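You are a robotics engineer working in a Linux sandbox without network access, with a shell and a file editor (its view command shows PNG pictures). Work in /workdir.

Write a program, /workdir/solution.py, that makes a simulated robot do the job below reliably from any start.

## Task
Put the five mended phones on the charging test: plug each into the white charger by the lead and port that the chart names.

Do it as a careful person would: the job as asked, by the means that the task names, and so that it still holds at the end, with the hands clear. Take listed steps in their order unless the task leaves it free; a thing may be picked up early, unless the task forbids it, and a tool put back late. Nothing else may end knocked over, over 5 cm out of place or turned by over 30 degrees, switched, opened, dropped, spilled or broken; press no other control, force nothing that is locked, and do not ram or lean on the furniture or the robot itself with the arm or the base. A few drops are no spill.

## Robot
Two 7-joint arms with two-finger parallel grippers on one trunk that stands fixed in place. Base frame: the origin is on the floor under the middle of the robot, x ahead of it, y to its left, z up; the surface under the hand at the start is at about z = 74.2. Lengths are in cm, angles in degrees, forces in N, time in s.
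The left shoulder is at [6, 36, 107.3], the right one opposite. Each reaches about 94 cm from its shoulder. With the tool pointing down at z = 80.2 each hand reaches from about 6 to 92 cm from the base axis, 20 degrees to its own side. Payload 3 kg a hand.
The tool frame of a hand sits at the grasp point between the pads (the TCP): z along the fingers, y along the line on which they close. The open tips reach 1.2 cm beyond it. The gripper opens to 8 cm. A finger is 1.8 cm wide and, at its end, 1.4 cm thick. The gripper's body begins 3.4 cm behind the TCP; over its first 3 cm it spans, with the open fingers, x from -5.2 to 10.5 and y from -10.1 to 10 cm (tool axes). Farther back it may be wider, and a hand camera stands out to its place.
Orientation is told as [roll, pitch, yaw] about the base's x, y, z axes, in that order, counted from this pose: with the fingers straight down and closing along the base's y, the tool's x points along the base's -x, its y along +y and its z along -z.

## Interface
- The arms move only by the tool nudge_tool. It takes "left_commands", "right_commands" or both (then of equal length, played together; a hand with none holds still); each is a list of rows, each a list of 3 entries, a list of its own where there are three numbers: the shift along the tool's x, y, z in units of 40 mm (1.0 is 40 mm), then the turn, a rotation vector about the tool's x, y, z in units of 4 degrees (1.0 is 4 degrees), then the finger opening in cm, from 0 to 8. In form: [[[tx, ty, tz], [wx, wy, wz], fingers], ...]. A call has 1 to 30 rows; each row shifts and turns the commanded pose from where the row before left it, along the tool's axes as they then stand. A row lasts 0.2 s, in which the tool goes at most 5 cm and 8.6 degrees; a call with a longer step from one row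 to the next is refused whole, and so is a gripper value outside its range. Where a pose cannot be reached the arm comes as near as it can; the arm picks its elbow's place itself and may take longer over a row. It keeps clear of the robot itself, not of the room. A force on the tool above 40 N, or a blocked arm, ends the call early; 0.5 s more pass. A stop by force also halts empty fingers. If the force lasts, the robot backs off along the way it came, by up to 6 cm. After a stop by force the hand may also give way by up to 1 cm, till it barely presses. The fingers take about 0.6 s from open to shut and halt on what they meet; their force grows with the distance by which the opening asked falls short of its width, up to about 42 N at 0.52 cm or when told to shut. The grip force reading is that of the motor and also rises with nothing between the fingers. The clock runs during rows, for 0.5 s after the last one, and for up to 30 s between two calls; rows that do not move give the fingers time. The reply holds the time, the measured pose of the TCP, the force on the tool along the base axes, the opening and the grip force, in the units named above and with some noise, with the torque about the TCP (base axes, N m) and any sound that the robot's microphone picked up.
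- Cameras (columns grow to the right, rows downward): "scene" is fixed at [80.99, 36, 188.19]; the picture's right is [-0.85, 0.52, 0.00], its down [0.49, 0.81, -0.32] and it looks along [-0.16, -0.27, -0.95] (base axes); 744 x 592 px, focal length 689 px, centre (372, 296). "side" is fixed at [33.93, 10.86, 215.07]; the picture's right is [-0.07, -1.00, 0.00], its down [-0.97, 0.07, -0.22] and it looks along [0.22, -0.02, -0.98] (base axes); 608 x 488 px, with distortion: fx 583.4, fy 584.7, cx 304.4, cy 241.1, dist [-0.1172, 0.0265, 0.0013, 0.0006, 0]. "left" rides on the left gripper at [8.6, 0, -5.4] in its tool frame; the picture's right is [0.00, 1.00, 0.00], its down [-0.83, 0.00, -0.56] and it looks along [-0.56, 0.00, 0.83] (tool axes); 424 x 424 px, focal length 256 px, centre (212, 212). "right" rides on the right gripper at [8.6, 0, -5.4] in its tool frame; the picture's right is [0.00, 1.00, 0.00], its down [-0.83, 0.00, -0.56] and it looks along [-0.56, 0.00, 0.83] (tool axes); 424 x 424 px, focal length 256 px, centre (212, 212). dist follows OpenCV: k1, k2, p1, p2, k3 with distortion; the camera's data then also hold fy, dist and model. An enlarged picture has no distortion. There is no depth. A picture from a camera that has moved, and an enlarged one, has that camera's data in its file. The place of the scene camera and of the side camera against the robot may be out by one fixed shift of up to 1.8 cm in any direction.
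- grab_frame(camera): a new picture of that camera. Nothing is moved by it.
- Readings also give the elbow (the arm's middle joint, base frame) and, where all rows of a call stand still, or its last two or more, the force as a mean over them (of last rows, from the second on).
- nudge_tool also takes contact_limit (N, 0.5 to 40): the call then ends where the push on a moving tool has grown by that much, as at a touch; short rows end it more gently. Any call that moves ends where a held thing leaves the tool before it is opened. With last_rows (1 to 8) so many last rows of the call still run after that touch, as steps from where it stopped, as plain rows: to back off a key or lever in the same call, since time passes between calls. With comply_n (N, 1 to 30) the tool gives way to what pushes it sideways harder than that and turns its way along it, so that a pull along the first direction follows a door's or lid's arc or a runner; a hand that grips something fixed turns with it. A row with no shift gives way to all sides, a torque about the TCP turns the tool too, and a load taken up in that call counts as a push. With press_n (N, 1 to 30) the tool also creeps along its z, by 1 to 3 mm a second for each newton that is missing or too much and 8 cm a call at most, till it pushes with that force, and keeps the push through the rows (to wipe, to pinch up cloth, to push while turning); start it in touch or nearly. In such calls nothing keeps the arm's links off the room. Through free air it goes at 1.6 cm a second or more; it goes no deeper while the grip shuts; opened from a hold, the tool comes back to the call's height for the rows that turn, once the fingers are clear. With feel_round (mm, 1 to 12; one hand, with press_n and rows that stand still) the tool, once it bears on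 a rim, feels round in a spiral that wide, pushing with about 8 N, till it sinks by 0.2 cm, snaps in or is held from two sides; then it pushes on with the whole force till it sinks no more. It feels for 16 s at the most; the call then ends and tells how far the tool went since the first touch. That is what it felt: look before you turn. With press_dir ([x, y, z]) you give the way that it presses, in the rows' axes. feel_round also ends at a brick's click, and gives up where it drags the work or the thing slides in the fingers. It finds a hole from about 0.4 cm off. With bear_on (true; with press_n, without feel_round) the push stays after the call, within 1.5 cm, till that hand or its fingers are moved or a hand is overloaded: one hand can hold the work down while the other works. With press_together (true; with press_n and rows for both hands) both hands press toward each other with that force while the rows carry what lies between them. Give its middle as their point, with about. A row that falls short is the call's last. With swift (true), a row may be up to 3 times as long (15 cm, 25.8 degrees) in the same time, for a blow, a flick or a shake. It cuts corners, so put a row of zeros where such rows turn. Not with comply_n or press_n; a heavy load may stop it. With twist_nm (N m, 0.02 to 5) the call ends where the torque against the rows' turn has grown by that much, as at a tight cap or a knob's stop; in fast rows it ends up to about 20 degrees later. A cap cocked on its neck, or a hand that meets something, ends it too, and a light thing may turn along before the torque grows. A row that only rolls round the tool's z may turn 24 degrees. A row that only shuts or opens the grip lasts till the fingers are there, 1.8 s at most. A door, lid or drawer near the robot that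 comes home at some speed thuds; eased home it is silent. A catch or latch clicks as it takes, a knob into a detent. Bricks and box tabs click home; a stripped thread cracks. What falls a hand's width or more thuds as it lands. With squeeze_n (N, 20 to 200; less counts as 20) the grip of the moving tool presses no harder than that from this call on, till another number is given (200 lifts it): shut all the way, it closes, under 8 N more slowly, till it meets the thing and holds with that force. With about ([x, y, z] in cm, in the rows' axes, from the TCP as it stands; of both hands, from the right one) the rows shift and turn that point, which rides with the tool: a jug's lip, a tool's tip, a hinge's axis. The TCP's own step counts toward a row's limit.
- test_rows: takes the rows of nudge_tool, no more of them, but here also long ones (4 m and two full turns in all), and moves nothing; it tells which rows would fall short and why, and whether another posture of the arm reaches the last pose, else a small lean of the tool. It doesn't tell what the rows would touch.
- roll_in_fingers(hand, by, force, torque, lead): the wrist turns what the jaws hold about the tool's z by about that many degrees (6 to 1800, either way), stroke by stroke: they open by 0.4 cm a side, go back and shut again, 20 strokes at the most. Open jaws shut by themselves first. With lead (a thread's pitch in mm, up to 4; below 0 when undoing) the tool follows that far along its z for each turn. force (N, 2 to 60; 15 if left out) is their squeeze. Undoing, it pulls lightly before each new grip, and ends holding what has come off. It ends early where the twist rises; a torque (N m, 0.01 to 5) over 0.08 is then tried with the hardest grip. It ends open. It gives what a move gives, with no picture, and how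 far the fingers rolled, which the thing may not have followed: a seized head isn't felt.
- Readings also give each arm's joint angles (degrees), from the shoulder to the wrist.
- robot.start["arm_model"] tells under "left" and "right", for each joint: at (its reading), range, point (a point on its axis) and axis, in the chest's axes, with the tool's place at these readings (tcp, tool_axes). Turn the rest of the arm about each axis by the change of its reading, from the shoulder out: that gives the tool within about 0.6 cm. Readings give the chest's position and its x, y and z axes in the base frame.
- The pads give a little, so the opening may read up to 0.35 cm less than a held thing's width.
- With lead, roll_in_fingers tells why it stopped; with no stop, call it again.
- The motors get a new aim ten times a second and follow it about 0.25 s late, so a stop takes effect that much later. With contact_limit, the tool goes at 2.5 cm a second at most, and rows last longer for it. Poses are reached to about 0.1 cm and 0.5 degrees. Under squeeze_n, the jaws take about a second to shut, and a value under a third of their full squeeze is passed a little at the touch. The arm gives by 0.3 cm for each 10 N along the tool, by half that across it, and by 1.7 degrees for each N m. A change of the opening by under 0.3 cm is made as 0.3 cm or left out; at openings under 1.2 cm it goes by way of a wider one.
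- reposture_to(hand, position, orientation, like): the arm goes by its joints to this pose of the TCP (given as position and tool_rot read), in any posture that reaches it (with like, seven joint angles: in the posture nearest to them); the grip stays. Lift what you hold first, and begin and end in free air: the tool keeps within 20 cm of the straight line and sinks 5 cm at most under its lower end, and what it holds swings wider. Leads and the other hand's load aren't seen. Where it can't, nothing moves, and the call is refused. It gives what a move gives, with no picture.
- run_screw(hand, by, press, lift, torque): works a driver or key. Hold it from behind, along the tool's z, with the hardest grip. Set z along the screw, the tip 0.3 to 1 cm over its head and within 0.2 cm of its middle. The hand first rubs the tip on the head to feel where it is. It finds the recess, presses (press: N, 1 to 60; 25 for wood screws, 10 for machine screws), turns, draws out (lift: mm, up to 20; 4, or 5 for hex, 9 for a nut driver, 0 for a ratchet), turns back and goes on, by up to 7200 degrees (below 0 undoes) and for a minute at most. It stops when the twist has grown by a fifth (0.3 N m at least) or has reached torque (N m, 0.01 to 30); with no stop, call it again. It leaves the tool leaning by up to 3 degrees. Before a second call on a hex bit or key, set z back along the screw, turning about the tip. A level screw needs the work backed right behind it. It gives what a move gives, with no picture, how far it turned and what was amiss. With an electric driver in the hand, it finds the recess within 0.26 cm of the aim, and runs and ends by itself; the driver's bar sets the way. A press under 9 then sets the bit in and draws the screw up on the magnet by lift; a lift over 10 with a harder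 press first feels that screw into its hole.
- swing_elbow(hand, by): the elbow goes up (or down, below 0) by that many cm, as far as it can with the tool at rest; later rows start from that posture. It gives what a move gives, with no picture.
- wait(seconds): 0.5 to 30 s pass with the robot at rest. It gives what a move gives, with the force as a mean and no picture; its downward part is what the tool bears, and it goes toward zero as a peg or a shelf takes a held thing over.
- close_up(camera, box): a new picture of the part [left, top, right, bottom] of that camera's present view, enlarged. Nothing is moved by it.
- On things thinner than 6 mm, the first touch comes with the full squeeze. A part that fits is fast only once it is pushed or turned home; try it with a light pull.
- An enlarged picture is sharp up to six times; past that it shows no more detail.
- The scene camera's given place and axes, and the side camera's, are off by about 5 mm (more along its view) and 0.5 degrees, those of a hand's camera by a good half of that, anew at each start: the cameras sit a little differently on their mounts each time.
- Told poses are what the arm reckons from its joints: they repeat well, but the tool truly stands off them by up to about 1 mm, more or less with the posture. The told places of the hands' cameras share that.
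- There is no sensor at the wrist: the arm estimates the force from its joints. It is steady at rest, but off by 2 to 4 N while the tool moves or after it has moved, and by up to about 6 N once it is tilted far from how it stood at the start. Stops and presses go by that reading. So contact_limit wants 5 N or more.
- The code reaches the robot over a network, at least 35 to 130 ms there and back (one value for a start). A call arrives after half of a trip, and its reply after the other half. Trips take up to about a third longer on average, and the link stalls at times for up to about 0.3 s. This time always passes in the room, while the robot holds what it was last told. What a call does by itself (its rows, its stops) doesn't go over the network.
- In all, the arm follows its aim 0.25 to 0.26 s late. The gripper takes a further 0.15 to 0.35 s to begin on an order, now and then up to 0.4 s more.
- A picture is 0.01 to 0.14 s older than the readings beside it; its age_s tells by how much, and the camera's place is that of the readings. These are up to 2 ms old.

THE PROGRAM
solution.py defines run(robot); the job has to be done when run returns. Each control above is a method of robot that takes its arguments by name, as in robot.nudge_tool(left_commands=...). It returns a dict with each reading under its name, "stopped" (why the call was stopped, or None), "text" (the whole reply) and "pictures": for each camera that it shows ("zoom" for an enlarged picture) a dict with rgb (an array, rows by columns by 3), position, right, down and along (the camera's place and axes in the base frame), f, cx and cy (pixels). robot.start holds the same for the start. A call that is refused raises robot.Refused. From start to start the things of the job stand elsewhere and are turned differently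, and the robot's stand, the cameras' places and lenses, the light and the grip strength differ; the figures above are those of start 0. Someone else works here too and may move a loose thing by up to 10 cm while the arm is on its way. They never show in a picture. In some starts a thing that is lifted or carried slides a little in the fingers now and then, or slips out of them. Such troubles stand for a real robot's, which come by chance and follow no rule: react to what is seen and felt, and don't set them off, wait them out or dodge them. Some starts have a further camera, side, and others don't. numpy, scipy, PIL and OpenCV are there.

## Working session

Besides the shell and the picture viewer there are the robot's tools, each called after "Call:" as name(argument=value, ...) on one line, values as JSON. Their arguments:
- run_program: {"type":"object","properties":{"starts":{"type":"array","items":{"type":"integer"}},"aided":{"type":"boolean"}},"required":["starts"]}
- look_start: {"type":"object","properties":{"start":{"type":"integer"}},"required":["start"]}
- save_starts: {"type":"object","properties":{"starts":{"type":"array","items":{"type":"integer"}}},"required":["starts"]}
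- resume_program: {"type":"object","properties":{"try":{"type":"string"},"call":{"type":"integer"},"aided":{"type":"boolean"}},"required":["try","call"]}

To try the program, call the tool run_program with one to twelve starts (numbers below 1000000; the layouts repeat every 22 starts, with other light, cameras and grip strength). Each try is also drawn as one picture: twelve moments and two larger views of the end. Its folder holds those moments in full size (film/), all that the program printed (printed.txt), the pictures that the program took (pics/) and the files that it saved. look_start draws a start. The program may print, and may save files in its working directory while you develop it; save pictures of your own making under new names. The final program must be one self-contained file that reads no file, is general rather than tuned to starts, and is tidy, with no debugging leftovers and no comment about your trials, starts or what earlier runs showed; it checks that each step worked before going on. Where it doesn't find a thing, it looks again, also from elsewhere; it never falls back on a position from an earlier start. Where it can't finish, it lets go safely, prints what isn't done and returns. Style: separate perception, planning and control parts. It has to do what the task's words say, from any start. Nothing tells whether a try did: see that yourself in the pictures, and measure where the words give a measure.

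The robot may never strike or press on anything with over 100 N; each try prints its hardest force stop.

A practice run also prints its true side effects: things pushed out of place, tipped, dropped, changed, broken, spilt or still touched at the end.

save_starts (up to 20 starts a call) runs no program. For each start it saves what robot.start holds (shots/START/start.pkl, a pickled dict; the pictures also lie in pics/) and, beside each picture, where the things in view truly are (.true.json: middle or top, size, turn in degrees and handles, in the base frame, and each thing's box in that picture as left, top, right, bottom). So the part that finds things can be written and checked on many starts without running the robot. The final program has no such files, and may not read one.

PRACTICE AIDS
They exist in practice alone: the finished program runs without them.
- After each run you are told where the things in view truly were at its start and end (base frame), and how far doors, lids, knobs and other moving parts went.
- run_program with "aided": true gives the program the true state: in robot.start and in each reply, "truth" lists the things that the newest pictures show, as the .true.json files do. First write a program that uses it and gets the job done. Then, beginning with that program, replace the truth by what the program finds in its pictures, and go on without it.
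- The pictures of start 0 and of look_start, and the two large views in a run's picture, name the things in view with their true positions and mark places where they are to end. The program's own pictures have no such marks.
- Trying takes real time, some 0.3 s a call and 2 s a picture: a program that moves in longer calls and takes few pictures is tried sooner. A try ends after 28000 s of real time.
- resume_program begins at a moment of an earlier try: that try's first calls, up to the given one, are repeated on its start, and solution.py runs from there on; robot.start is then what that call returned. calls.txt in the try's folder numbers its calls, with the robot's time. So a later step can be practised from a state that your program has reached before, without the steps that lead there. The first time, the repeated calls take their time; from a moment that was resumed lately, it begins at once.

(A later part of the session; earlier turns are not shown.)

```bash
cd /workdir && cat src/f_plan.py; tail -12 src/g_control.py
```

```text
# ========================================================================== planning

GRASP_PITCH = -15.0
CORD_OPENING = 1.4
FINGER_THICKNESS = 1.45
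STAGE = 5.0
TRAVEL_Z = PHONE_TOP + 5.0
CLEAR_Z = PHONE_TOP + 14.0
HANGING_Z = MAT_Z + CORD_LENGTH + 4.5


@dataclass(frozen=True)
class Pose:
    """A pose of the TCP; a negative pitch tilts the fingers the way that the yaw points."""
    position: np.ndarray
    pitch: float
    yaw: float
    roll: float = 0.0

    @property
    def axes(self):
        return tool_axes(self.pitch, self.yaw, self.roll)

    @property
    def along(self):
        pitch = np.radians(self.pitch)
        return lift(-np.sin(pitch) * heading_vector(self.yaw), -np.cos(pitch))

    def moved(self, ahead=0.0, left=0.0, up=0.0):
        """Shifted level along and across its own yaw, and upward."""
        shift = ahead * heading_vector(self.yaw) + left * heading_vector(self.yaw + 90)
        return replace(self, position=self.position + lift(shift, up))

    def toward(self, heading, distance):
        return replace(self, position=self.position + lift(distance * heading_vector(heading), 0))

    def at(self, z):
        return replace(self, position=lift(self.position, z))


REST = {"left": Pose(np.array([32.0, 37.0, 138.0]), 0.0, 0.0),
        "right": Pose(np.array([32.0, -45.0, 138.0]), 0.0, 0.0)}
READY = {"left": Pose(np.array([35.0, 30.0, 102.0]), 0.0, 0.0),
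         "right": Pose(np.array([35.0, -36.0, 102.0]), 0.0, 0.0)}


def touch_height(pitch):
    """How far above a surface the TCP is when the finger tips touch it."""
    return 1.2 * np.cos(np.radians(pitch)) + 0.9 * abs(np.sin(np.radians(pitch)))


def hold_of(kind):
    """Where the middle of a plug's body lies from the TCP, ahead and up, when held to plug in."""
    return 1.62 - kind.length / 2, kind.height / 2 - touch_height(GRASP_PITCH) - 0.06


def plug_grasp(kind, middle, heading):
    """The pose that holds a level plug, whose body has that middle, for plugging in."""
    ahead, up = hold_of(kind)
    return Pose(np.asarray(middle), GRASP_PITCH, heading).moved(-ahead, up=-up)


def seated_grasp(kind, port, heading):
    return plug_grasp(kind, port, heading).moved(-kind.length / 2)


@dataclass(frozen=True)
class Grip:
    """How the hand stands to what it takes: its pitch, its turn, and how far back the TCP is."""
    pitch: float
    turn: float
    back: float

    def pose(self, xy, heading):
        return Pose(lift(xy, MAT_Z + touch_height(self.pitch)), self.pitch, heading + self.turn).moved(-self.back)


CARRYING_GRIPS = [Grip(pitch, turn, -1.2 * np.sin(np.radians(pitch)))
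                  for turn in (0.0, 180.0) for pitch in (GRASP_PITCH, 0.0)]


def plugging_grip(kind):
    return Grip(GRASP_PITCH, 0.0, hold_of(kind)[0])


class Linkage:
    """The joints of one arm. Postures are rows of seven angles, and many are worked at once."""

    def __init__(self, model, chest):
        self.zero, self.stops, self.lines = (np.array(model[name], float) for name in ("at", "range", "axis"))
        self.points, self.tcp = (np.add(model[name], chest) for name in ("point", "tcp"))
        self.tool = np.transpose(model["tool_axes"])

    def place(self, postures):
        """The points and the axes of the joints, the TCP, and the tool's axes."""
        turn, shift = np.tile(np.eye(3), (len(postures), 1, 1)), 0
        points, lines = [], []
        for point, line, angles in zip(self.points, self.lines, (postures - self.zero).T):
            points.append(turn @ point + shift)
            lines.append(turn @ line)
            turn = turn @ Rotation.from_rotvec(np.outer(angles, line), degrees=True).as_matrix()
            shift = points[-1] - turn @ point
        return np.stack(points, axis=1), np.stack(lines, axis=1), turn @ self.tcp + shift, turn @ self.tool

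    def follow(self, postures, path):
        """The postures at each pose of a path; like the robot, it moves the joints as little as it can."""
        trail = [postures]
        for pose in path:
            points, lines, tcp, tool = self.place(trail[-1])
            rates = np.concatenate([np.cross(lines, tcp[:, None] - points) / 100, lines], axis=2)
            turn = Rotation.from_matrix(pose.axes @ tool.transpose(0, 2, 1)).as_rotvec()
            miss = np.hstack([(pose.position - tcp) / 100, turn])[..., None]
            steps = rates @ np.linalg.solve(rates.transpose(0, 2, 1) @ rates + 1e-4 * np.eye(6), miss)
            trail.append(trail[-1] + np.clip(np.degrees(steps[..., 0]), -20, 20))
        return np.array(trail)

    def elbows(self, trail):
        return self.place(trail.reshape(-1, 7))[0][:, 3].reshape(*trail.shape[:-1], 3)

    def slack(self, trail):
        """How many degrees the joint that is nearest to a stop has left."""
        return np.minimum(trail - self.stops[:, 0], self.stops[:, 1] - trail).min(axis=-1)


class Reach:
    """What each arm can get to, with its wrist's turn between the stops and its elbow off the wall."""

    UPPER_ARM, FOREARM, WRIST_OFFSET, HAND, ELBOW_RADIUS = 32.65, 39.25, 8.8, 20.7, 12.5

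    def __init__(self, start):
        self.arms = {hand: Linkage(start["arm_model"][hand], start["chest position"]) for hand in HANDS}
        self.shoulders = {hand: arm.points[0] for hand, arm in self.arms.items()}
        self.senses = {hand: np.sign(arm.lines[[0, 2, 6], 2]) for hand, arm in self.arms.items()}
        self.stops = {hand: self.senses[hand][2] * arm.stops[6] for hand, arm in self.arms.items()}
        self.wall = self.shoulders["left"][1] + 18

    def wrist(self, hand, pose):
        return pose.position - self.HAND * pose.along - self.shoulders[hand]

    def elbow_room(self, hand, pose):
        """How far the elbow, which leans back when the hand is high and near, keeps from the left wall."""
        ahead, left, up = np.moveaxis(self.wrist(hand, pose), -1, 0)
        level = np.hypot(ahead, left)
        stretch = np.hypot(level - self.WRIST_OFFSET, up)
        cosine = (stretch ** 2 + self.UPPER_ARM ** 2 - self.FOREARM ** 2) / (2 * self.UPPER_ARM * stretch)
        lean = self.UPPER_ARM * np.cos(np.arcsin(up / stretch) + np.arccos(np.clip(cosine, -1, 1)))
        return self.wall - self.ELBOW_RADIUS - self.shoulders[hand][1] - lean * np.clip(2 * left / level, -1, 1)

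    def twist(self, hand, pose):
        """How far the wrist is turned from the middle of its range, and the yaw of that middle."""
        wrist = self.wrist(hand, pose)
        middle = np.degrees(np.arctan2(wrist[..., 1], wrist[..., 0])) + self.stops[hand].mean()
        return wrap(pose.yaw - middle), middle

    def yaw(self, hand, pose):
        """The pose's yaw, counted so that the wrist passes no stop between any two of them."""
        return sum(self.twist(hand, pose))

    def margin(self, hand, pose):
        """Room to spare in cm, with 4 degrees at the wrist counted as one; below 0 out of reach."""
        wrist, along = self.wrist(hand, pose), pose.along
        depth = np.sum(wrist * along, axis=-1)
        across = np.linalg.norm(wrist - depth[..., None] * along, axis=-1)
        turn = np.ptp(self.stops[hand]) / 2 - np.abs(self.twist(hand, pose)[0])
        resting = REST[HANDS[1 - HANDS.index(hand)]].position
        apart = np.linalg.norm(self.shoulders[hand] + wrist - resting, axis=-1)
        slack = self.UPPER_ARM + self.FOREARM - np.hypot(depth, across - self.WRIST_OFFSET)
        return np.minimum.reduce([slack, turn / 4, apart - 30, self.elbow_room(hand, pose) + 2])

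    def path(self, hand, poses, stride):
        """The way from the first pose through the others, a stride at a time."""
        corners = np.array([[*pose.position, pose.pitch, self.yaw(hand, pose), pose.roll] for pose in poses])
        path = []
        for start, end in zip(corners, corners[1:]):
            count = max(np.linalg.norm((end - start)[:3]) / stride, np.linalg.norm((end - start)[3:]) / 7.5, 1)
            path += [Pose(point[:3], *point[3:]) for point in np.linspace(start, end, int(np.ceil(count)) + 1)[1:]]
        return path

    def trail(self, hand, postures, poses):
        return self.arms[hand].follow(np.atleast_2d(postures), self.path(hand, poses, 3.0))

    def wall_room(self, hand, trail):
        """How far the elbow keeps from the wall all along each trail of postures."""
        return self.wall - self.ELBOW_RADIUS - self.arms[hand].elbows(trail)[..., 1].max(axis=0)

    def strain(self, hand, trail):
        """How near each trail of postures comes to the wall and to the joints' stops; 0 if it keeps well off."""
        slack = self.arms[hand].slack(trail).min(axis=0)
        return 2 * np.maximum(4 - self.wall_room(hand, trail), 0) + np.maximum(12 - slack, 0) / 3

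    def best_posture(self, hand, now, poses):
        """The posture to take up at the first pose, coming from the present one, to go on through the others."""
        arm, bearing = self.arms[hand], heading_of(self.wrist(hand, poses[0]))
        turns = [(bearing - swivel, swivel, self.yaw(hand, poses[0]) - bearing) for swivel in span(100, 10)]
        seeds = np.tile([0, 10, 0, 100, 0, 70, 0.0], (len(turns), 1))
        seeds[:, [0, 2, 6]] = self.senses[hand] * turns
        postures = arm.follow(seeds, poses[:1] * 20)[-1]
        trail = self.trail(hand, postures, poses)
        cost = self.strain(hand, trail) + 0.7 * self.strain(hand, np.linspace(now, postures, 12)[1:])
        cost += 0.01 * np.linalg.norm(postures - now, axis=1) + 0.02 * np.abs(trail[..., 2]).mean(axis=0)
        cost += 9 * np.linalg.norm(arm.place(postures)[2] - poses[0].position, axis=1)
        return postures[np.argmin(cost - 0.25 * arm.elbows(trail)[..., 2].mean(axis=0))]

    def best_hand(self, pose, liked=None):
        return max(HANDS, key=lambda hand: min(self.margin(hand, pose), 6) + (hand == liked))


def box_points(xs, ys, zs):
    return grid(*(np.linspace(a, b, int(abs(b - a) / 1.5) + 2) for a, b in (xs, ys, zs)))


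HAND_POINTS = np.vstack([
    box_points((-0.9, 0.9), (-2.7, 2.7), (1.2, 0)),
    box_points((-1.3, 1.3), (-3.9, 3.9), (-1.5, -3.4)),
    box_points((-1.9, 1.9), (-10.2, 10.2), (-3.4, -4.5)),
    box_points((-3.2, 3.2), (-10.2, 10.2), (-5.5, -7)),
    box_points((-5.2, -2.5), (-1.7, 1.7), (-3.8, -6.5)),
    box_points((6.8, 11.8), (-2.2, 2.2), (-3.8, -6.5)),
    grid(np.array([-9, 9]), np.array([-9, 9]), np.array([-21])),
])


def obstacles(station, leads):
    """The boxes that the hand must not meet, with the rack's feet, the chart, the wall and the next bench."""
    boxes = fixed_boxes(station, leads)
    boxes += [(*RACK[:2], -RACK[2] - 2, RACK[2] + 2, MAT_Z + 0.8), (-99, RACK[0] + 3, -99, 99, 150),
              (-99, 99, LEFT_WALL - 3, 99, 150), (-99, 23, -99, -38, MAT_Z + 3.5)]
    for out, aside in station.local([phone.front for phone in station.phones]):
        boxes.append((0, out, aside - 3.2, aside + 3.2, PHONE_TOP))
    return boxes


def loop_boxes(station, leads):
    """The boxes in which the cords of these leads hang once both of their ends are plugged in."""
    boxes = []
    for lead in leads:
        right, left = sorted(station.local(lead.port(kind, station))[1] for kind in KINDS)
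        spread = max(1, 4 - (left - right) / 2)
        boxes += [(0, near, right - spread, left + spread, MAT_Z + height)
                  for near, height in ((9, 6.3), (13, 4.8), (21, 2.8))]
    return boxes


def hand_fits(station, boxes, pose):
    points = pose.position + HAND_POINTS @ pose.axes.T
    out, aside = station.local(points).T[:, :, None]
    far, near, right, left, top = np.reshape(boxes, (-1, 5)).T
    beside = np.maximum.reduce([far - out, out - near, right - aside, aside - left]) > 0.6
    return np.all(beside | (points[:, 2:] > top + 0.35))


def grounded(station, pose, opening):
    """A pose made for the mat, lowered to the table if the open fingers are beyond the mat's edge."""
    half = opening / 2 + FINGER_THICKNESS
    tips = placed(grid(span(1.2, 1.2), span(half, half)), pose.position, np.float64(pose.yaw))
    return pose.moved(up=-MAT_THICKNESS * (station.local(tips)[:, 0].min() > MAT_EDGE))


def finger_room(scene, lead, xy, heading, width, opening):
    """How far the cords and plugs round a grasp keep from the patch that the fingers sweep."""
    axes = np.column_stack([heading_vector(heading), heading_vector(heading + 90)])
    own, others = (np.abs((points - xy) @ axes) for points in (scene.clutter[lead], scene.others(lead)))
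    points = np.vstack([own[own[:, 1] > width / 2 + 0.65], others])
    return np.max(points - (1.0, opening / 2 + FINGER_THICKNESS), axis=1).min(initial=9)


def crowding(room):
    return 28 * ramp(room, 0.1, -0.4) + 2 * ramp(room, 1.0, 0.1)


@dataclass
class Step:
    """Take a lead at xy and plug it in, or lay it down at goal.

    by_cord is how far behind the plug it is taken; way has the poses that lay the rest of it.
    """
    cost: float
    lead: Lead
    kind: PlugKind
    hand: str
    grip: Grip
    xy: np.ndarray
    heading: float
    by_cord: float = 0.0
    goal: Pose = None
    way: tuple = ()

    @property
    def grasp(self):
        return self.grip.pose(self.xy, self.heading)

    def dearer(self, extra, **changes):
        return replace(self, cost=self.cost + extra, **changes)

    def route(self, start, station):
        """The poses from the table to above the goal, or toward the port.

        A lead that is to be laid out is lifted till it hangs free. A plug that hangs from its
        cord is taken beyond the goal, so that it lands first and is drawn straight.
        """
        height = 6.5 + min(self.by_cord, 3) if self.goal else 9.0
        from_under_rack = np.clip(8 - station.local(start.position)[0], 0, 4)
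        poses = [start.toward(station.heading, -from_under_rack).moved(up=height)]
        if self.way:
            top, middle = self.way
            poses += [poses[0].at(top.position[2] + 4), top.moved(up=4), top, middle]
        if self.goal:
            beyond = self.goal.toward(self.goal.yaw - self.grip.turn, min(self.by_cord, 8))
            poses.append(beyond.moved(up=2 + 1.5 * self.by_cord if self.way else height))
        elif self.kind is SMALL:
            aside = np.mean([station.local(place)[1] for place in (self.lead.port(SMALL, station), self.xy)])
            poses.append(Pose(lift(station.place(15, 0.7 * aside), MAT_Z + 16), GRASP_PITCH, station.heading))
        return poses

    def course(self, station):
        """All that the hand goes through, from the grasp to above where it lets go."""
        end = self.goal or seated_grasp(self.kind, self.lead.port(self.kind, station), station.heading)
        return [self.grasp, *self.route(self.grasp, station), end, end.at(CLEAR_Z)]


def cheapest(steps):
    return min(filter(None, steps), key=lambda step: step.cost, default=None)


class Planner:
    """Chooses the next step, and steers round what has gone wrong before.

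    Leads that lie on top, or before the charger, come first. A finished lead hangs in a loop
    that a hand could catch in, so all small plugs are laid clear of the loops before the first.
    """

    EASY = 8.0
    HOPELESS = 99.0

    def __init__(self, reach):
        self.reach = reach
        self.tried, self.failed, self.upended = [], [], []

    def choose(self, scene, station, leads, kind, busy_hand):
        """The best step for the loose plugs of one kind, or None."""
        self.scene, self.station, self.leads, self.busy_hand = scene, station, leads, busy_hand
        self.boxes = obstacles(station, leads)
        self.loops = loop_boxes(station, [lead for lead in leads if SMALL in lead.plugged])
        loose = [lead for lead in leads if kind not in lead.plugged]
        self.curls = {lead: np.sign(scene.bend(lead, kind) + 40 * lead.curl(station)) or 1 for lead in loose}
        direct = {lead: self.plug_ins(lead, kind) for lead in loose}
        astray = [lead for lead in loose if not any(self.is_in_place(step) for step in direct[lead])]
        steps = []
        for lead in loose:
            rank, burden = self.rank(lead, kind), scene.burden(lead, kind)
            if lead in astray or cheapest(direct[lead]).cost > self.EASY:
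                steps += [step.dearer(rank + 5 * burden) for step in self.shifts(lead, kind)]
            too_soon = any(other is not lead for other in astray)
            extra = rank + 5 * burden if kind is LARGE else 18 * burden + 35 * too_soon
            steps += [step.dearer(extra) for step in direct[lead]]
        return cheapest(map(self.with_lane, steps))

    def note(self, step, badly_placed):
        self.tried.append((step.lead, step.kind, step.goal is None))
        if badly_placed:
            self.failed.append(step.xy)
        elif step.goal and self.is_kinked(step.lead, step.kind):
            self.upended.append((step.lead, step.goal.position[:2]))

    def unkinking(self, step):
        """The step that lays a plug, found on its edge, far off, where its cord takes another shape; or None."""
        self.upended.append((step.lead, step.xy))
        return self.with_goal(replace(step, way=()), *self.spots(step.lead, step.kind))

    def is_kinked(self, lead, kind):
        """Whether a plug that was felt to be on its edge looks so still; its cord is then taken at the kink."""
        plug = self.scene.plugs.get((lead, kind))
        return (plug is None or plug.on_edge) and any(owner is lead for owner, _ in self.upended)

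    def is_in_place(self, step):
        return step.kind is LARGE or self.beyond_loops(step.xy) > 0

    def beyond_loops(self, xy):
        out, aside = np.moveaxis(self.station.local(xy), -1, 0)
        return np.hypot(out - 5, 0.85 * aside) - 17.5

    def rank(self, lead, kind):
        """What it costs to leave the leads before the charger lying, and to take this one."""
        away = distances(self.station.place(15.0, 0.0), self.scene.cords[lead, kind][:, :2])
        return 18 * ramp(away, 3, 16) if kind is LARGE else 0

    def priced(self, step):
        tries = self.tried.count((step.lead, step.kind, step.goal is None))
        failures = sum(np.linalg.norm(xy - step.xy) < (3.0 if step.by_cord else 1.5) for xy in self.failed)
        in_loop = not hand_fits(self.station, self.loops, step.grasp)
        swap = step.hand != self.busy_hand
        return step.dearer(3 * tries + 12 * failures + in_loop * (10 if step.goal else 3) + 0.4 * swap)

    def seated(self, lead, kind):
        return seated_grasp(kind, lead.port(kind, self.station), self.station.heading)

    def kinks(self, lead, hand, start, end, turn=0.0):
        """Whether the wrist must turn a small plug the wrong way round, which leaves a kink in its cord."""
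        most = self.station.heading + turn - 90 * self.curls[lead]
        natural = wrap(end.yaw - most) - wrap(start.yaw - most)
        return np.abs(self.reach.yaw(hand, end) - self.reach.yaw(hand, start) - natural) > 180

    def plugging_hands(self, lead, kind):
        margins = {hand: self.reach.margin(hand, self.seated(lead, kind)) for hand in HANDS}
        return [hand for hand in HANDS if margins[hand] >= min(2.5, max(margins.values()))]

    def allowed(self, hand, pose):
        return (min(self.reach.margin(hand, pose), self.reach.margin(hand, pose.moved(up=8))) > 1
                and hand_fits(self.station, self.boxes, pose))

    def plug_grasps(self, lead, kind, hands, grips):
        plug = self.scene.plugs.get((lead, kind))
        if plug is None:
            return []
        room = finger_room(self.scene, lead, plug.xy, plug.heading, kind.width, kind.width + 0.8)
        cost = crowding(room) + 10 * ramp(plug.score, 0.7, 0.5) + 30 * self.is_kinked(lead, kind)
        steps = [Step(cost, lead, kind, hand, grip, plug.xy, plug.heading) for hand, grip in product(hands, grips)]
        return [step for step in steps if self.allowed(step.hand, step.grasp)]

    def cord_grasps(self, lead, kind):
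        cord, steps = self.scene.cords[lead, kind], []
        best = self.scene.kink(lead, kind) if self.is_kinked(lead, kind) else 0
        for index in range(2, len(cord) - 2, 2):
            piece, xy, length = cord[index - 2:index + 3], cord[index, :2], cord[index, 4]
            if 1.9 < length < 22 and piece[:, 3].min() > 0.25:
                heading = heading_of(heading_vector(piece[:, 2]).sum(axis=0))
                room = finger_room(self.scene, lead, xy, heading, CORD_THICKNESS, CORD_OPENING)
                at_mat_edge = -1.5 < self.station.local(xy)[0] - MAT_EDGE < 2.3
                cost = 2 + 0.7 * abs(length - best) + crowding(room) + 10 * at_mat_edge
                steps += [Step(cost, lead, kind, hand, grip, xy, heading, length)
                          for hand, grip in product(HANDS, CARRYING_GRIPS)]
        return [step for step in steps if self.allowed(step.hand, step.grasp)]

    def plug_ins(self, lead, kind):
        steps = self.plug_grasps(lead, kind, self.plugging_hands(lead, kind), [plugging_grip(kind)])
        seated = self.seated(lead, kind)
        return [self.priced(step).dearer(4 * (kind is SMALL and self.kinks(lead, step.hand, step.grasp, seated)))
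                for step in steps]

    def shifts(self, lead, kind):
        spots, cost = self.spots(lead, kind)
        steps = self.plug_grasps(lead, kind, HANDS, CARRYING_GRIPS) + self.cord_grasps(lead, kind)
        return [self.priced(step) for step in (self.with_goal(step, spots, cost) for step in steps) if step]

    def spot_cost(self, lead, kind, xy, heading):
        """How poor each place and heading would be for taking that plug up again."""
        body = placed(grid(span(2, 1), np.zeros(1)), xy, heading)
        twin = self.scene.plugs.get((lead, SMALL)) if kind is LARGE else None
        around = [self.scene.others(lead), *(twin.ahead(distance) for distance in span(3, 1) if twin)]
        room = distances(body, np.vstack(around)).min(axis=1)
        grasp, seated = plugging_grip(kind).pose(xy, heading), self.seated(lead, kind)
        awkward = np.min([6 * ramp(self.reach.margin(hand, grasp), 8, 2)
                          + 4 * (kind is SMALL) * self.kinks(lead, hand, grasp, seated)
                          for hand in self.plugging_hands(lead, kind)], axis=0)
        out, aside = self.station.local(xy).T
        cost = 14 * ramp(room, 3.4, 0.8) + 4 * ramp(room, 7, 3.4) + awkward
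        if kind is SMALL:
            phone = self.station.local(lead.port(SMALL, self.station))[1]
            cost += 12 * ramp(self.beyond_loops(xy), 5, 1) + 0.15 * np.abs(aside - 1.4 * phone)
        return cost + self.HOPELESS * ((out > 38) | (out < 11) | (np.abs(aside) > 31))

    def covering(self, lead, *corners):
        """How much it would hinder if this lead's cord lay along each line through the corners."""
        line = np.concatenate([np.linspace(a, b, 12, axis=1) for a, b in zip(corners, corners[1:])], axis=1)
        plugs = [plug.xy for (owner, _), plug in self.scene.plugs.items() if owner is not lead]
        waiting = [self.scene.clutter[other] for other in self.leads if other is not lead and not other.plugged]
        passing, crossing = (distances(line, np.vstack([np.empty((0, 2)), *points])).min(axis=1)
                             for points in (plugs, waiting))
        return 9 * ramp(passing, 5, 2) + 3 * ramp(crossing, 2.5, 1)

    def lanes(self, lead, tail, inward, legs):
        """The ways that a cord could lie with its own bend, from where it leaves its large plug.

        Gives the heading toward that plug and the place of the bend, the heading toward the bend
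        and the place of the small plug, and how much each way hinders.
        """
        swing, bend, leg = grid(span(70, 7), np.arange(20.0, 131, 10), legs).T
        first = inward + swing
        second = first + self.curls[lead] * bend
        apex = tail - leg[:, None] * heading_vector(first)
        spot = apex - (leg[:, None] + 2) * heading_vector(second)
        cost = self.covering(lead, np.broadcast_to(tail, apex.shape), apex, spot)
        cost += np.abs(swing) / 25 + np.abs(bend - 85) / 25 + (max(legs) - leg) / 2
        return first, apex, second, spot, cost + self.HOPELESS * (self.station.local(spot)[:, 0] > 42)

    def spots(self, lead, kind):
        """Rows of (x, y, heading) where a plug could be laid, and how poor each is."""
        station, scene = self.station, self.scene
        if kind is LARGE:
            out, aside, turn = grid(np.arange(14.0, 38, 1.5), span(30, 1.5), span(80, 40)).T
            xy, heading = station.place(out, aside), station.heading + turn
            cost = 0.3 * np.abs(out - 15) + 0.05 * np.abs(aside) + np.abs(turn) / 30
        else:
            legs = CORD_LENGTH / 2 - np.array([1, 3, 6])
            _, _, heading, xy, cost = self.lanes(lead, lead.anchor(LARGE, station)[:2], station.heading, legs)
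            heading = heading + 180
        cost += self.spot_cost(lead, kind, xy, heading)
        if (lead, kind) in scene.plugs:
            cost += 6 * ramp(np.linalg.norm(xy - scene.plugs[lead, kind].xy, axis=1), 4, 2)
        for owner, place in self.upended:
            cost += 20 * (owner is lead) * ramp(np.linalg.norm(xy - place, axis=1), 16, 4)
        return np.column_stack([xy, heading]), cost

    def with_goal(self, step, spots, cost):
        """The step that lays what is grasped down so that the plug comes to the best spot."""
        kind, heading = step.kind, spots[:, 2]
        behind = step.by_cord + STRAIN_RELIEF + kind.length / 2 if step.by_cord else 0
        xy = spots[:, :2] - behind * heading_vector(heading)
        goals = step.grip.pose(xy, heading)
        turn = np.abs(self.reach.yaw(step.hand, goals) - self.reach.yaw(step.hand, step.grasp))
        cost = cost + 0.006 * turn + 6 * (turn > 200) + step.grip.turn / 360
        cost += self.HOPELESS * ((self.reach.margin(step.hand, goals) < 3) | (self.station.local(xy)[:, 0] > 40))
        if kind is SMALL:
            cost += 25 * self.kinks(step.lead, step.hand, step.grasp, goals, step.grip.turn)
        if other_end(kind) in step.lead.plugged:
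            bend = xy - (3 if step.by_cord else 5) * heading_vector(heading)
            stretch = np.linalg.norm(bend - step.lead.anchor(other_end(kind), self.station)[:2], axis=1)
            cost += self.HOPELESS * (stretch + step.by_cord > CORD_LENGTH - 5.5)
        for index in np.argsort(cost)[:min(np.sum(cost < self.HOPELESS), 40)]:
            goal = step.grip.pose(xy[index], heading[index])
            if hand_fits(self.station, self.boxes + self.loops, goal):
                return step.dearer(self.EASY + cost[index], goal=goal)
        return None

    def with_lane(self, step):
        """The step with a way down that lays the hanging lead out, its small plug in the open."""
        lead, turn = step.lead, step.grip.turn
        if lead.plugged:
            return step
        dragged = step.dearer(15)
        if step.by_cord > 4.5 or self.reach.margin(step.hand, step.grasp.at(HANGING_Z + 5.5)) < 1.5:
            return dragged
        end = step.goal or self.seated(lead, LARGE).moved(-STAGE)
        tail = end.toward(end.yaw - turn, -2.6 + STAGE * (step.goal is None)).position[:2]
        inward, apex, landing, spot, cost = self.lanes(lead, tail, end.yaw - turn, [CORD_LENGTH / 2])
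        cost += self.spot_cost(lead, SMALL, spot, landing + 180) * (0.3 if step.goal else 1)
        top = Pose(lift(spot + 3.5 * heading_vector(landing), HANGING_Z + 1.5), end.pitch, landing + turn)
        middle = Pose(lift(apex, (HANGING_Z + end.position[2]) / 2), end.pitch, (landing + inward) / 2 + turn)
        for pose in (top.moved(up=4), top, middle):
            unwound = np.abs(self.reach.yaw(step.hand, pose) - self.reach.yaw(step.hand, end)) > 180
            cost += self.HOPELESS * (unwound | (self.reach.margin(step.hand, pose) < 1.5))
        best = np.argmin(cost)
        if cost[best] >= self.HOPELESS:
            return dragged
        way = tuple(Pose(pose.position[best], pose.pitch, pose.yaw[best]) for pose in (top, middle))
        return step.dearer(0.5 * min(cost[best], 28), way=way)
        done = False
        job.let_go()
    try:
        job.arms.rest()
    except Trouble as trouble:
        print(f"The hand did not get to its rest: {trouble}")
    if done:
        print("All five phones are plugged in as the chart says.")
    for lead, kind in job.loose_ends():
        print(f"Not done: the {kind.name} plug of the lead for phone {lead.phone + 1} from the left.")
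    if not done and not job.loose_ends():
        print("Not done: the plugs were not all seen to be home.")
```

```bash
cd /workdir && cat src/e_close.py src/b_view.py; cat dev/wrap.py dev/build.sh dev/tr.sh dev/lg.sh dev/mkres.py
```

```text
def port_outline(size, gap):
    """Pairs of points just inside and outside of a port's opening, as (left, up)."""
    wide, high = np.array(size) / 2
    pairs = []
    for side in (-1, 1):
        pairs += [((c, side * (high - gap)), (c, side * (high + gap)))
                  for c in np.linspace(-0.85, 0.85, 8) * wide]
        pairs += [((side * (wide - gap), h), (side * (wide + gap), h))
                  for h in np.linspace(-0.6, 0.6, 5) * high]
    return np.array(pairs).transpose(1, 0, 2)


def fit_port(views, kind, near, heading):
    """The middle of a port, and the fit in the poorest view; its distance needs two views."""
    depth = len(views) > 1
    walls = [log_grey(view.smooth) + 1.5 * np.abs(view.colour) for view in views]
    axes = Rotation.from_euler("z", heading, degrees=True).as_matrix().T
    sight = (near - views[0].position) @ axes.T
    ways = np.array([sight / sight[0] @ axes, axes[1], axes[2]])

    def match(size, gap):
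        inside, outside = port_outline(size, gap) @ axes[1:]

        def score(shifts):
            middles = (near + shifts @ ways)[:, None]
            return np.array([np.tanh(3 * (sample(wall, view.pixels(middles + outside))
                                          - sample(wall, view.pixels(middles + inside)))).mean(axis=1)
                             for view, wall in zip(views, walls)])
        return score

    fits = []
    for size in kind.ports:
        rough, fine = match(size, 0.09), match(size, 0.035)
        shift, _ = climb(lambda s: rough(s).sum(axis=0), np.zeros(3),
                         [[(2.0 * depth, 0.25), (0.8, 0.08), (0.72, 0.08)]])
        shift, _ = climb(lambda s: fine(s).sum(axis=0), shift,
                         [[(0.4 * depth, 0.05), (0.1, 0.02), (0.1, 0.02)], [(0, 1), (0.02, 0.01), (0.02, 0.01)]])
        fits.append((near + shift @ ways, fine(shift[None]).min()))
    return max(fits, key=lambda fit: fit[1])


def fit_held_plug(views, kind, usual, level):
    """The middle of the plug between the fingers, the pitch and roll that would level it, and the fit.

    The views are in the tool's frame, with different things behind the plug, so that only its
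    own edges show in all of them. usual is its expected middle; level has its expected axes as rows.
    """
    long, wide, high = kind.length / 2, kind.width / 2, kind.height / 2
    beside_cord = np.outer([-1, 1], np.linspace(0.34, wide - 0.18, 4)).ravel()
    flanks = np.repeat([-wide, wide], 4)
    edges = np.array([np.column_stack(np.broadcast_arrays(*edge)) for edge in (
        (long - 0.05, np.linspace(0.25 - wide, wide - 0.25, 8), high),
        (-long, beside_cord, high - 0.03), (-long, beside_cord, -high),
        (-long, flanks, np.tile(np.linspace(0.18 - high, high - 0.18, 4), 2)))])
    across = np.zeros(edges.shape)
    across[:3, :, 2], across[3, :, 1] = 0.028, 0.028
    sight = (usual - views[0].position) @ level.T * (1, 0, 1)
    sight /= np.linalg.norm(sight)
    ways = np.array([sight, (-sight[2], 0, sight[0]), (0, 1, 0)])
    images = [np.log(blur(view.rgb, 1.5) + 0.08) for view in views]

    def sharpness(poses):
        turns = Rotation.from_euler("yx", poses[:, 3:], degrees=True).as_matrix()[:, None]
        sides = [usual + ((poses[:, :3] @ ways)[:, None, None] + (edges + gap) @ turns) @ level
                 for gap in (across, -across)]
        steps = [np.abs(np.subtract(*(sample(image, view.pixels(side)) for side in sides))).sum(axis=-1)
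                 for view, image in zip(views, images)]
        return np.tanh(5 * np.min(steps, axis=0)).mean(axis=2)

    def merit(poses):
        unusual = np.sum((poses / (0.3, 0.5, 0.3, 9, 12)) ** 2, axis=1)
        return sharpness(poses) @ (0.3, 0.25, 0.3, 0.15) - 0.07 * np.sqrt(1 + 4 * unusual)

    stages = [[(0.75, 0.25), (0.81, 0.03), (0, 1), (27, 1.5), (0, 1)],
              [(0.2, 0.05), (0.03, 0.01), (0.12, 0.03), (1.5, 0.5), (4, 2)]]
    fits = []
    for roll in sorted(span(28, 7), key=abs):
        fits.append(climb(merit, [0, 0, 0, 0, roll], stages))
        if fits[0][1] > 0.8:
            break
    pose, _ = max(fits, key=lambda fit: fit[1])
    return usual + pose[:2] @ ways[:2] @ level, pose[3:], sharpness(pose[None])[0, :3].mean()


def find_gap(view, station, lead, kind):
    """The plug at a port and how far it stands out of it; None if no plug shows there."""
    port, ahead = lead.plugged[kind], heading_vector(station.heading)
    face = port[:2]
    if kind is SMALL:
        face = find_phone_front(view, station.phones[lead.phone].colour, face, station.heading)
    if face is None:
        return None
    plug = fit_plug(Tinted(view, lead.colour), kind, face - (kind.length / 2 + 0.2) * ahead,
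                    port[2] - kind.height / 2, 0.55, station.heading, 0)
    return (plug, (face - plug.xy) @ ahead - kind.length / 2) if plug.score > 0.35 else None


# ======================================================================== perception

def sample(image, pixels):
    """The image's values at (column, row) pairs."""
    flat = np.asarray(pixels, np.float32).reshape(-1, 2)
    padded = np.pad(flat, ((0, -len(flat) % 512), (0, 0))).reshape(-1, 512, 2)
    values = cv2.remap(image, padded, None, cv2.INTER_LINEAR, borderMode=cv2.BORDER_REPLICATE)
    values = values.reshape((-1,) + image.shape[2:])[:len(flat)]
    return values.reshape(np.shape(pixels)[:-1] + image.shape[2:])


def blur(image, sigma):
    return cv2.GaussianBlur(image, (0, 0), sigma)


def disc(diameter):
    size = int(round(diameter)) | 1
    return cv2.getStructuringElement(cv2.MORPH_ELLIPSE, (size, size))


def stroke(length, heading):
    half = int(length / 2)
    mask = np.zeros((2 * half + 1,) * 2, np.uint8)
    mask[tuple(half + np.round(np.outer(heading_vector(heading), span(half, 1))).astype(int))] = 1
    return mask


def blobs(mask, least):
    """The (column, row) pairs of each connected part with at least that many pixels."""
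    count, labels, stats, _ = cv2.connectedComponentsWithStats(mask.astype(np.uint8))
    found = []
    for label in range(1, count):
        left, top, width, height, area = stats[label]
        if area >= least:
            rows, columns = np.nonzero(labels[top:top + height, left:left + width] == label)
            found.append(np.column_stack([columns + left, rows + top]))
    return found


def chroma(rgb):
    """Colour as a complex number: its angle is the hue and its size the saturation."""
    red, green, blue = np.moveaxis(np.asarray(rgb), -1, 0)
    return (red - (green + blue) / 2 + 0.866j * (green - blue)) / (np.max(rgb, axis=-1) + 0.06)


def log_grey(rgb):
    return np.log(np.mean(rgb, axis=-1) + 0.04).astype(np.float32)


def white_of(rgb):
    """The colour cast of a picture, from its bright and nearly grey parts."""
    pixels = rgb[::3, ::3].reshape(-1, 3)
    pixels = pixels[(np.abs(chroma(pixels)) < 0.3) & (pixels.max(axis=1) < 0.98)]
    pixels = pixels[pixels.sum(axis=1) >= np.percentile(pixels.sum(axis=1), 80)]
    return np.median(pixels / pixels.mean(axis=1, keepdims=True), axis=0)


@dataclass
class View:
    """A picture with its camera; the rows of axes are right, down and along."""
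    rgb: np.ndarray
    position: np.ndarray
    axes: np.ndarray
    focal: float
    centre: np.ndarray

    @classmethod
    def of(cls, picture):
        return cls(np.asarray(picture["rgb"], np.float32) / 255,
                   np.array(picture["position"], float),
                   np.array([picture[key] for key in ("right", "down", "along")], float),
                   float(picture["f"]), np.array([picture["cx"], picture["cy"]]) - 0.5)

    @classmethod
    def joined(cls, whole, tiles):
        """One sharp view from enlarged parts, each brought to the exposure of the whole."""
        zoom = tiles[0].focal / whole.focal
        size = np.round(np.array(whole.rgb.shape[1::-1]) * zoom).astype(int)
        rgb = cv2.resize(whole.rgb, tuple(size), interpolation=cv2.INTER_CUBIC)
        centre = (whole.centre + 0.5) * zoom - 0.5
        for tile in tiles:
            left, top = np.maximum(np.round(centre - tile.centre).astype(int), 0)
            part = rgb[top:top + tile.rgb.shape[0], left:left + tile.rgb.shape[1]]
            fine = tile.rgb[:part.shape[0], :part.shape[1]]
            ratio = (part[::4, ::4] + 0.01) / (fine[::4, ::4] + 0.01)
            part[:] = fine * np.median(ratio.reshape(-1, 3), axis=0)
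        return cls(np.clip(rgb, 0, None), whole.position, whole.axes, tiles[0].focal, centre)

    @cached_property
    def smooth(self):
        return blur(self.rgb, 0.9)

    @cached_property
    def colour(self):
        return chroma(self.smooth).astype(np.complex64)

    def pixels(self, points):
        local = (np.asarray(points, float) - self.position) @ self.axes.T
        return self.centre + self.focal * local[..., :2] / np.maximum(local[..., 2:], 0.1)

    def rays(self, pixels):
        return lift((np.asarray(pixels, float) - self.centre) / self.focal, 1.0) @ self.axes

    def shows(self, points):
        pixels = self.pixels(points)
        return np.all((pixels >= 0) & (pixels < self.rgb.shape[1::-1]), axis=-1)

    def at_height(self, points, z):
        """Where the lines of sight through those points meet another height."""
        rays = np.asarray(points, float) - self.position
        return self.position + rays * (z - self.position[2]) / rays[..., 2:]


class Plan:
    """A view redrawn from straight above for one height: rows run along x, columns along y."""

    def __init__(self, view, z, low, high, scale):
        self.view, self.z, self.low, self.scale = view, z, np.asarray(low, float), scale
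        xs, ys = (np.arange(a, b, 1 / scale) for a, b in zip(low, high))
        self.xy = grid(xs, ys).reshape(len(xs), len(ys), 2)
        points = lift(self.xy, z)
        self.seen = view.shows(points)
        self.rgb = sample(view.rgb, view.pixels(points))

    def pixels(self, xy):
        return ((np.asarray(xy)[..., :2] - self.low) * self.scale)[..., ::-1]

    def places(self, pixels):
        return np.asarray(pixels)[..., ::-1] / self.scale + self.low

    def read(self, image, xy):
        return sample(image, self.pixels(xy))




# ---- dev wrapper
import pickle as _pk, time as _tm, traceback as _tb
_LOG=open('log.txt','w'); _N=[0]; _T={}; _JOB=[None]; _CALL=[0]; _ELB=[99]
_NAMES={'green':131,'red':1,'yellow':49,'blue':-137}
def _nm(c):
    c=chroma(c)
    return 'white' if abs(c)<.2 else min(_NAMES,key=lambda n:abs(wrap(np.degrees(np.angle(c))-_NAMES[n])))
def _log(*a):
    j=_JOB[0]; _LOG.write(f"[{_CALL[0]} {j.arms.state['t'] if j else 0:.0f}s] "+' '.join(str(np.round(x,2).tolist()) if isinstance(x,(np.ndarray,np.floating,float)) else str(x) for x in a)+'\n'); _LOG.flush()
def _pack(v):
    k=max(float(v.rgb.max()),1e-3)
    return dict(png=cv2.imencode('.png',np.round(np.clip(v.rgb/k,0,1)*255).astype(np.uint8),[cv2.IMWRITE_PNG_COMPRESSION,1])[1],k=k,position=v.position,axes=v.axes,focal=v.focal,centre=v.centre)
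def _dump(tag,views,**k):
    _N[0]+=1; j=_JOB[0]
    st=j.station and dict(origin=j.station.origin,heading=j.station.heading,phones=[(p.front,p.colour) for p in j.station.phones])
    _pk.dump(dict(k,views=[_pack(v) for v in views],truth=dict(_T),station=st,hand=j.arms.hand,state={a:b for a,b in j.arms.state.items() if a not in('pictures','truth')},call=_CALL[0],
        leads=[(l.colour,l.phone,l.socket,{q.name:p for q,p in l.plugged.items()}) for l in j.leads]),open(f'd{_N[0]:03d}_{tag}.pkl','wb'))
    return f'd{_N[0]:03d}'
def _true(name,kind,near=0):
    for n,t in _T.items():
        if name in n and 'plug' in n and ('large' in n)==(kind is LARGE) and t['_call']>=_CALL[0]-1:
            h=t['yaw']+90
            if near is not None and abs(wrap(h-near))>100: h+=180
            return np.array(t['centre'])-lift(kind.metal/2*heading_vector(h),0),h,t['tilt']
class _Robot:
    def __init__(s,r): s.r=r; s.start=r.start; s.Refused=r.Refused
    def __getattr__(s,n):
        f=getattr(s.r,n)
        def g(**k):
            r=f(**k); _CALL[0]+=1
            for t in r.get('truth') or []: _T[t['name']]=dict(t,_call=_CALL[0])
            if _JOB[0] and 'left_elbow' in r: _ELB[0]=min(_ELB[0],_JOB[0].reach.wall-r['left_elbow'][1]) if _JOB[0].station else 99
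            if n=='nudge_tool':
                h=_JOB[0].arms.hand
                ex=[l[:230] for l in r['text'].split('\n') if not l.startswith(('left_','right_','t:','chest')) and 'joints allow' not in l and l.strip() and not l.startswith(('stops so far','hardest press'))]
                ex=[l.replace('the commanded pose is now the measured one','').replace("the commanded pose now lies on the row's line, as far along as the tool got",'').replace('the force on the tool changed by as much as was asked','contact').replace('it sank and bears again, or is held from two sides','sank').replace('tool went since the first touch','went') for l in ex]
                if k.get('contact_limit')==7 and len(ex)==1 and 'contact' in ex[0]: ex=[]
                o={a:b for a,b in k.items() if 'commands' not in a and a!='press_dir'}
                if k.get('contact_limit',0)>15: ex=[l for l in ex if 'contact' not in l and l!='heard: snap']
                if ex: _log('   .',h[0],o,r[h+'_position'],r[h+'_tool_rot'],'F',r[h+'_force'],r[h+'_opening'],ex)
            return r
        return g
_T0=Tinted.__init__
def _ti(s,view,colour): _T0(s,view,colour); s.name=_nm(colour); s.colour=colour
Tinted.__init__=_ti
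_S0=Scene.__init__
def _sc(s,view,station,leads):
    t=_tm.process_time(); _S0(s,view,station,leads)
    o=[]
    for l in leads:
        for k in KINDS:
            if k in l.plugged: continue
            p=s.plugs.get((l,k)); tr=[t for n,t in _T.items() if _nm(l.colour) in n and 'plug' in n and ('large' in n)==(k is LARGE) and t['_call']>=_CALL[0]-10]
            e=''
            if p and tr:
                d=np.linalg.norm(p.ahead(k.metal/2)-tr[0]['centre'][:2]); a=abs(wrap(2*(p.heading-tr[0]['yaw']-90)))/2
                if d>.7 or a>10: e=f' !ERR {d:.1f} {a:.0f}'
            if not p and tr: e=f" !true {station.local(tr[0]['centre']).round(1)} z{tr[0]['centre'][2]} t{tr[0]['tilt']}"
            o.append(f"{_nm(l.colour)[0]}{k.name[0].upper()}"+(f"({station.local(p.xy)[0]:.0f},{station.local(p.xy)[1]:.0f},{p.heading:.0f}|{p.score:.2f})" if p else '(-)')+e)
    _log('SCENE',_dump('scene',[view]),' '.join(o),f'cpu{_tm.process_time()-t:.1f}')
Scene.__init__=_sc
_C0=Job.carry_out; _STEP=[None]
def _co(s,step):
    _STEP[0]=step
    _log('STEP',_nm(step.lead.colour),step.kind.name,step.hand,'cost',float(step.cost),'cord',step.by_cord,'at',s.station.local(step.xy),'pitch/turn/head',step.grip.pitch,step.grip.turn,round(wrap(step.heading)),'goal',step.goal and (s.station.local(step.goal.position).round(1).tolist(),round(wrap(step.goal.yaw-step.grip.turn))),'way',[(s.station.local(p.position).round().tolist(),round(wrap(p.yaw-step.grip.turn))) for p in step.way])
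    try: _C0(s,step)
    except Trouble as e: _log('TROUBLE',e); raise
Job.carry_out=_co
_A0=Job.aim
def _aim(s,step):
    c0=s.eyes.close; V=[]
    s.eyes.close=lambda *a:(V.append(c0(*a)),V[-1])[1]
    try: g=_A0(s,step)
    finally:
        del s.eyes.close
        if V: d=_dump('aim',V,colour=step.lead.colour,kind=step.kind.name,xy=step.xy,heading=step.heading,by_cord=step.by_cord)
    t=_true(_nm(step.lead.colour),step.kind,step.heading)
    if t and not step.by_cord:
        t=(t[0],t[1],t[2]); q=step.grip.pose(t[0][:2],t[1]); _log('  aim',d,'err',((g.position-q.position)@tool_axes(0,t[1]+180))[:2],round(wrap(g.yaw-t[1])),'z',t[0][2],'tilt',t[2])
    else: _log('  aim',d)
    return g
Job.aim=_aim
_D0=Arms.sink
def _td(s,pose):
    r=_D0(s,pose)
    if abs(r)>.06: _log('  sink',float(r))
    return r
Arms.sink=_td
_TO=Planner.unkinking
def _to(s,step):
    r=_TO(s,step); _log('STEP UNKINK',r and (s.station.local(r.goal.position).round(1).tolist(),round(wrap(r.goal.yaw-r.grip.turn)),round(float(r.cost-step.cost),1))); return r
Planner.unkinking=_to
_RP=Arms.reposture
def _rp(s,target,onward):
    p=s.pose(); want=s.reach.best_posture(s.hand,s.reading('joint angles'),[target,*onward]); r=_RP(s,target,onward); q=np.array(s.reading('joint angles')); t=s.foresee(list(onward))
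    ex=[l[:150] for l in s.state['text'].split('\n') if 'leant' in l or 'heard' in l]; st=float(s.reach.strain(s.hand,t)[0])
    if not r or np.linalg.norm(p.position-target.position)<.1 or np.abs(q-want).max()>8 or st>3 or ex or s.state['stopped']: _log('  swing',r,s.hand,target.position.round(),round(target.yaw),q.round(),'off',round(np.abs(q-want).max()),'strain',st,'room',float(s.reach.wall_room(s.hand,t)[0]),ex,s.state['stopped'] or '')
    return r
Arms.reposture=_rp
_G0=Arms.grip
def _gr(s,o):
    r=_G0(s,o)
    if o==0 and s.pose().position[2]<90: _log('  grip',r,s.reading('grip_force'))
    return r
Arms.grip=_gr
_P0=fit_port
def fit_port(views,kind,near,heading):
    r=_P0(views,kind,near,heading); _log('  port',_dump('port',views,kind=kind.name,near=near,heading=heading),r[0],'moved',r[0]-near,'score',r[1]); return r
_H0=fit_held_plug
def fit_held_plug(views,kind,usual,level):
    r=_H0(views,kind,usual,level); st=_STEP[0]; t=_true(_nm(st.lead.colour),kind); p=_JOB[0].arms.pose()
    _log('  held',_dump('held',views,colour=st.lead.colour,kind=kind.name),((r[0]-usual)@level.T)[::2],'up',r[1][0],'roll',r[1][1],'score',float(r[2]),*(('true',(t[0]-p.position-p.axes@usual)[::2],'up',t[2]-90) if t else ())); return r
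_F0=find_gap
def find_gap(view,station,lead,kind):
    r=_F0(view,station,lead,kind); t=_true(_nm(lead.colour),kind)
    _log('  gap',_dump('gap',[view],colour=lead.colour,kind=kind.name),_nm(lead.colour),kind.name,r and (round(float(r[1]),2),round(r[0].score,2)),*(('true',t[0]+[kind.length/2,0,0],'port',lead.plugged[kind]) if t else ())); return r
_J0=Job.__init__
def _ji(s,robot): _J0(s,robot); _JOB[0]=s
Job.__init__=_ji
_R0=Job.read_orders
def _ro(s):
    s.leads=_R0(s); _log('ORDERS',s.station.origin,s.station.heading,s.station.local([p.front for p in s.station.phones])[:,0],[(_nm(l.colour),int(l.phone),s.station.local(l.socket).round(1).tolist()) for l in s.leads],'cam',[((s.eyes.places[h]-CAMERA_PLACE)@CAMERA_AXES.T).round(2).tolist() for h in HANDS]); return s.leads
Job.read_orders=_ro
_S1=Job.seat
_PU=Arms.push; _PS=[]
def _pu(s,target,force):
    r=_PU(s,target,force); _PS.append(f"{r:.2f}"+'s'*('snap' in s.heard)+'~'*(not s.state['stopped'])); return r
Arms.push=_pu
_DH=Job.drive_home
def _dh(s,kind):
    _PS.clear(); _DH(s,kind); _log('  home',' '.join(_PS),s.arms.pose().position)
Job.drive_home=_dh
def _se(s,kind,seated,aims):
    _PS.clear(); r=_S1(s,kind,seated,aims); _log('  seat',r,'off',s.arms.pose().position-seated.position,'pushes',' '.join(_PS)); return r
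Job.seat=_se
_L0=Job.let_go
_TR=[0]
def _lg(s):
    _L0(s); _TR[0]+=1
    if _TR[0]==6: _log('DEV ABORT'); raise Trouble('dev abort')
Job.let_go=_lg
_PH=Job.push_home
def _ph(s,lead,plug): _log('PUSH_HOME',_nm(lead.colour),plug.kind.name); _PH(s,lead,plug)
Job.push_home=_ph
Job.ROUNDS=30
_run0=run
def run(robot):
    t=_tm.time()
    try: _run0(_Robot(robot))
    except Exception:
        _log('CRASH',_tb.format_exc()); print(_tb.format_exc()[-700:])
    _log('END real',round(_tm.time()-t),'cpu',round(_tm.process_time()),'elbow',round(_ELB[0],1))
#!/bin/bash
# build.sh [dev]
cd /workdir; cat src/[a-z]_*.py > solution.py
[ "$1" = dev ] && cat dev/wrap.py >> solution.py
python -c "import ast;ast.parse(open('solution.py').read())" && python -m pyflakes solution.py 2>/dev/null | head; wc -l solution.py
#!/bin/bash
# tr.sh RUN : steps and troubles only
grep -E "STEP|TROUBLE|   \. |PUSH_HOME|CRASH|swing|!ERR|!true|held .*score 0\.[0-7]" /workdir/runs/$1/log.txt | sed -E "s/^\[([0-9]+) [0-9]+s\]/\1/; s/stopped in row [0-9]+ \((left|right) hand\): //g; s/pitch\/turn\/head/pth/; s/, /,/g; s/ cpu[0-9.]+//; s/the commanded pose.*//; s/'//g; s/\.0([] ,)])/\1/g; s/ (goal None|way \[\]|cord 0 )/ /g; s/\|(0\.9[0-9]|1\.00)\)/)/g; s/contact_limit/cl/; s/(STEP \w)\w+ (\w)\w+ (\w)\w+/\1\U\2\E\3/; s/([0-9]\.[0-9])[0-9]/\1/g; s/a move was stopped: //; s/the force on the tool changed by as much as was asked/contact/" | awk -v a=${2:-0} -v b=${3:-99999} '$1>=a && $1<=b' | cut -c1-${W:-170}
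#!/bin/bash
# lg.sh RUN [from] [to]  compact log; ALL=1 keeps routine lines
F='touch -?0\.[01]|grip 1\.(0[6-9]|1$|1 |4[4-9]|5 |5[01])|seat True|port d.*score (1\.0|0\.[789])|feel4 .*snap,sank|aim d[0-9]+ err \[-?0\.[012][0-9]?,-?0\.[01][0-9]?\] -?[0-2] z 74\.[3-6] tilt (8[6-9]|9[0-4])|held d[0-9]+ \[-?0\.[01][0-9]?,-?0\.[01][0-9]?\] up -?[0-4]\.. score (1\.0|0\.[6-9])'
[ -n "$ALL" ] && F='^$'
[ -z "$LAY" ] && F="$F|    lay "
cat -n /workdir/runs/$1/log.txt | sed -n "${2:-1},${3:-9999}p" | grep -v -E "\[.hardest press[^]]*N.\]$|swing|grip 0" | sed -E "s/^ *[0-9]+\t//; s/\{'press_n': 25.0, 'feel_round': ([0-9]+)\}/feel\1/; s/stopped in row [0-9]+ \((left|right) hand\): //g; s/the (left|right) went/went/; s/score ([0-9]\.[0-9]{2})[0-9]+/score \1/; s/pitch\/turn\/head/pth/; s/, /,/g; s/ cpu[0-9.]+//; s/the commanded pose.*//; s/'//g; s/^\[([0-9]+) [0-9]+s\]/\1/; s/\.0([] ,)])/\1/g; s/ (goal None|way \[\]|cord 0 )/ /g; s/\|(0\.9[0-9]|1\.00)\)/)/g" | grep -v -E "$F|port d.*score 1$|held d[0-9]+ \[-?0(\.[01][0-9]?)?,-?0(\.[01][0-9]?)?\] up -?[0-4](\.5)? score (1 |0\.[6-9])|aim d[0-9]+ err \[-?0(\.[012][0-9]?)?,-?0(\.[01][0-9]?)?\] -?[0-2] z 74\.[3-6] tilt (8[6-9]|9[0-4])|touch -?0$|aim d[0-9]+$" | cut -c1-${W:-210}
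# mkres.py RUN n [rounds] : append a resume hack to solution.py (after build.sh dev)
import sys,glob,pickle,base64,numpy as np
run,n=sys.argv[1],int(sys.argv[2])
d=pickle.load(open(glob.glob(f'/workdir/runs/{run}/d{n:03d}_*.pkl')[0],'rb'))
s=pickle.load(open(sorted(glob.glob('/workdir/shots/*/start.pkl'))[0],'rb'))
blob=dict(station=d['station'],leads=d['leads'],hand=d['hand'],model=s['arm_model'])
open('/workdir/solution.py','a').write(f'''
import base64 as _b64
_RS=_pk.loads(_b64.b64decode({base64.b64encode(pickle.dumps(blob))!r}))
_run1=run
def run(robot):
    st=dict(robot.wait(seconds=.5)); st['arm_model']=_RS['model']; st['pictures']={{h:robot.grab_frame(camera=h)['pictures'][h] for h in HANDS}}
    class R:
        start=st; Refused=robot.Refused
        def __getattr__(s,n): return getattr(robot,n)
    s=_RS['station']
    Job.find_phones=lambda j: Station(s['origin'],s['heading'],[Phone(*p) for p in s['phones']])
    Job.read_orders=lambda j: [Lead(c,p,s,{{(LARGE if k=='large' else SMALL):v for k,v in pl.items()}}) for c,p,s,pl in _RS['leads']]
    j0=Job.__init__
    def ji(j,r): j0(j,r); j.arms.hand=_RS['hand']
    Job.__init__=ji; Job.ROUNDS={sys.argv[3] if sys.argv[3:] else 12}
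    _run1(R())
''')
print('call',d['call'])
```

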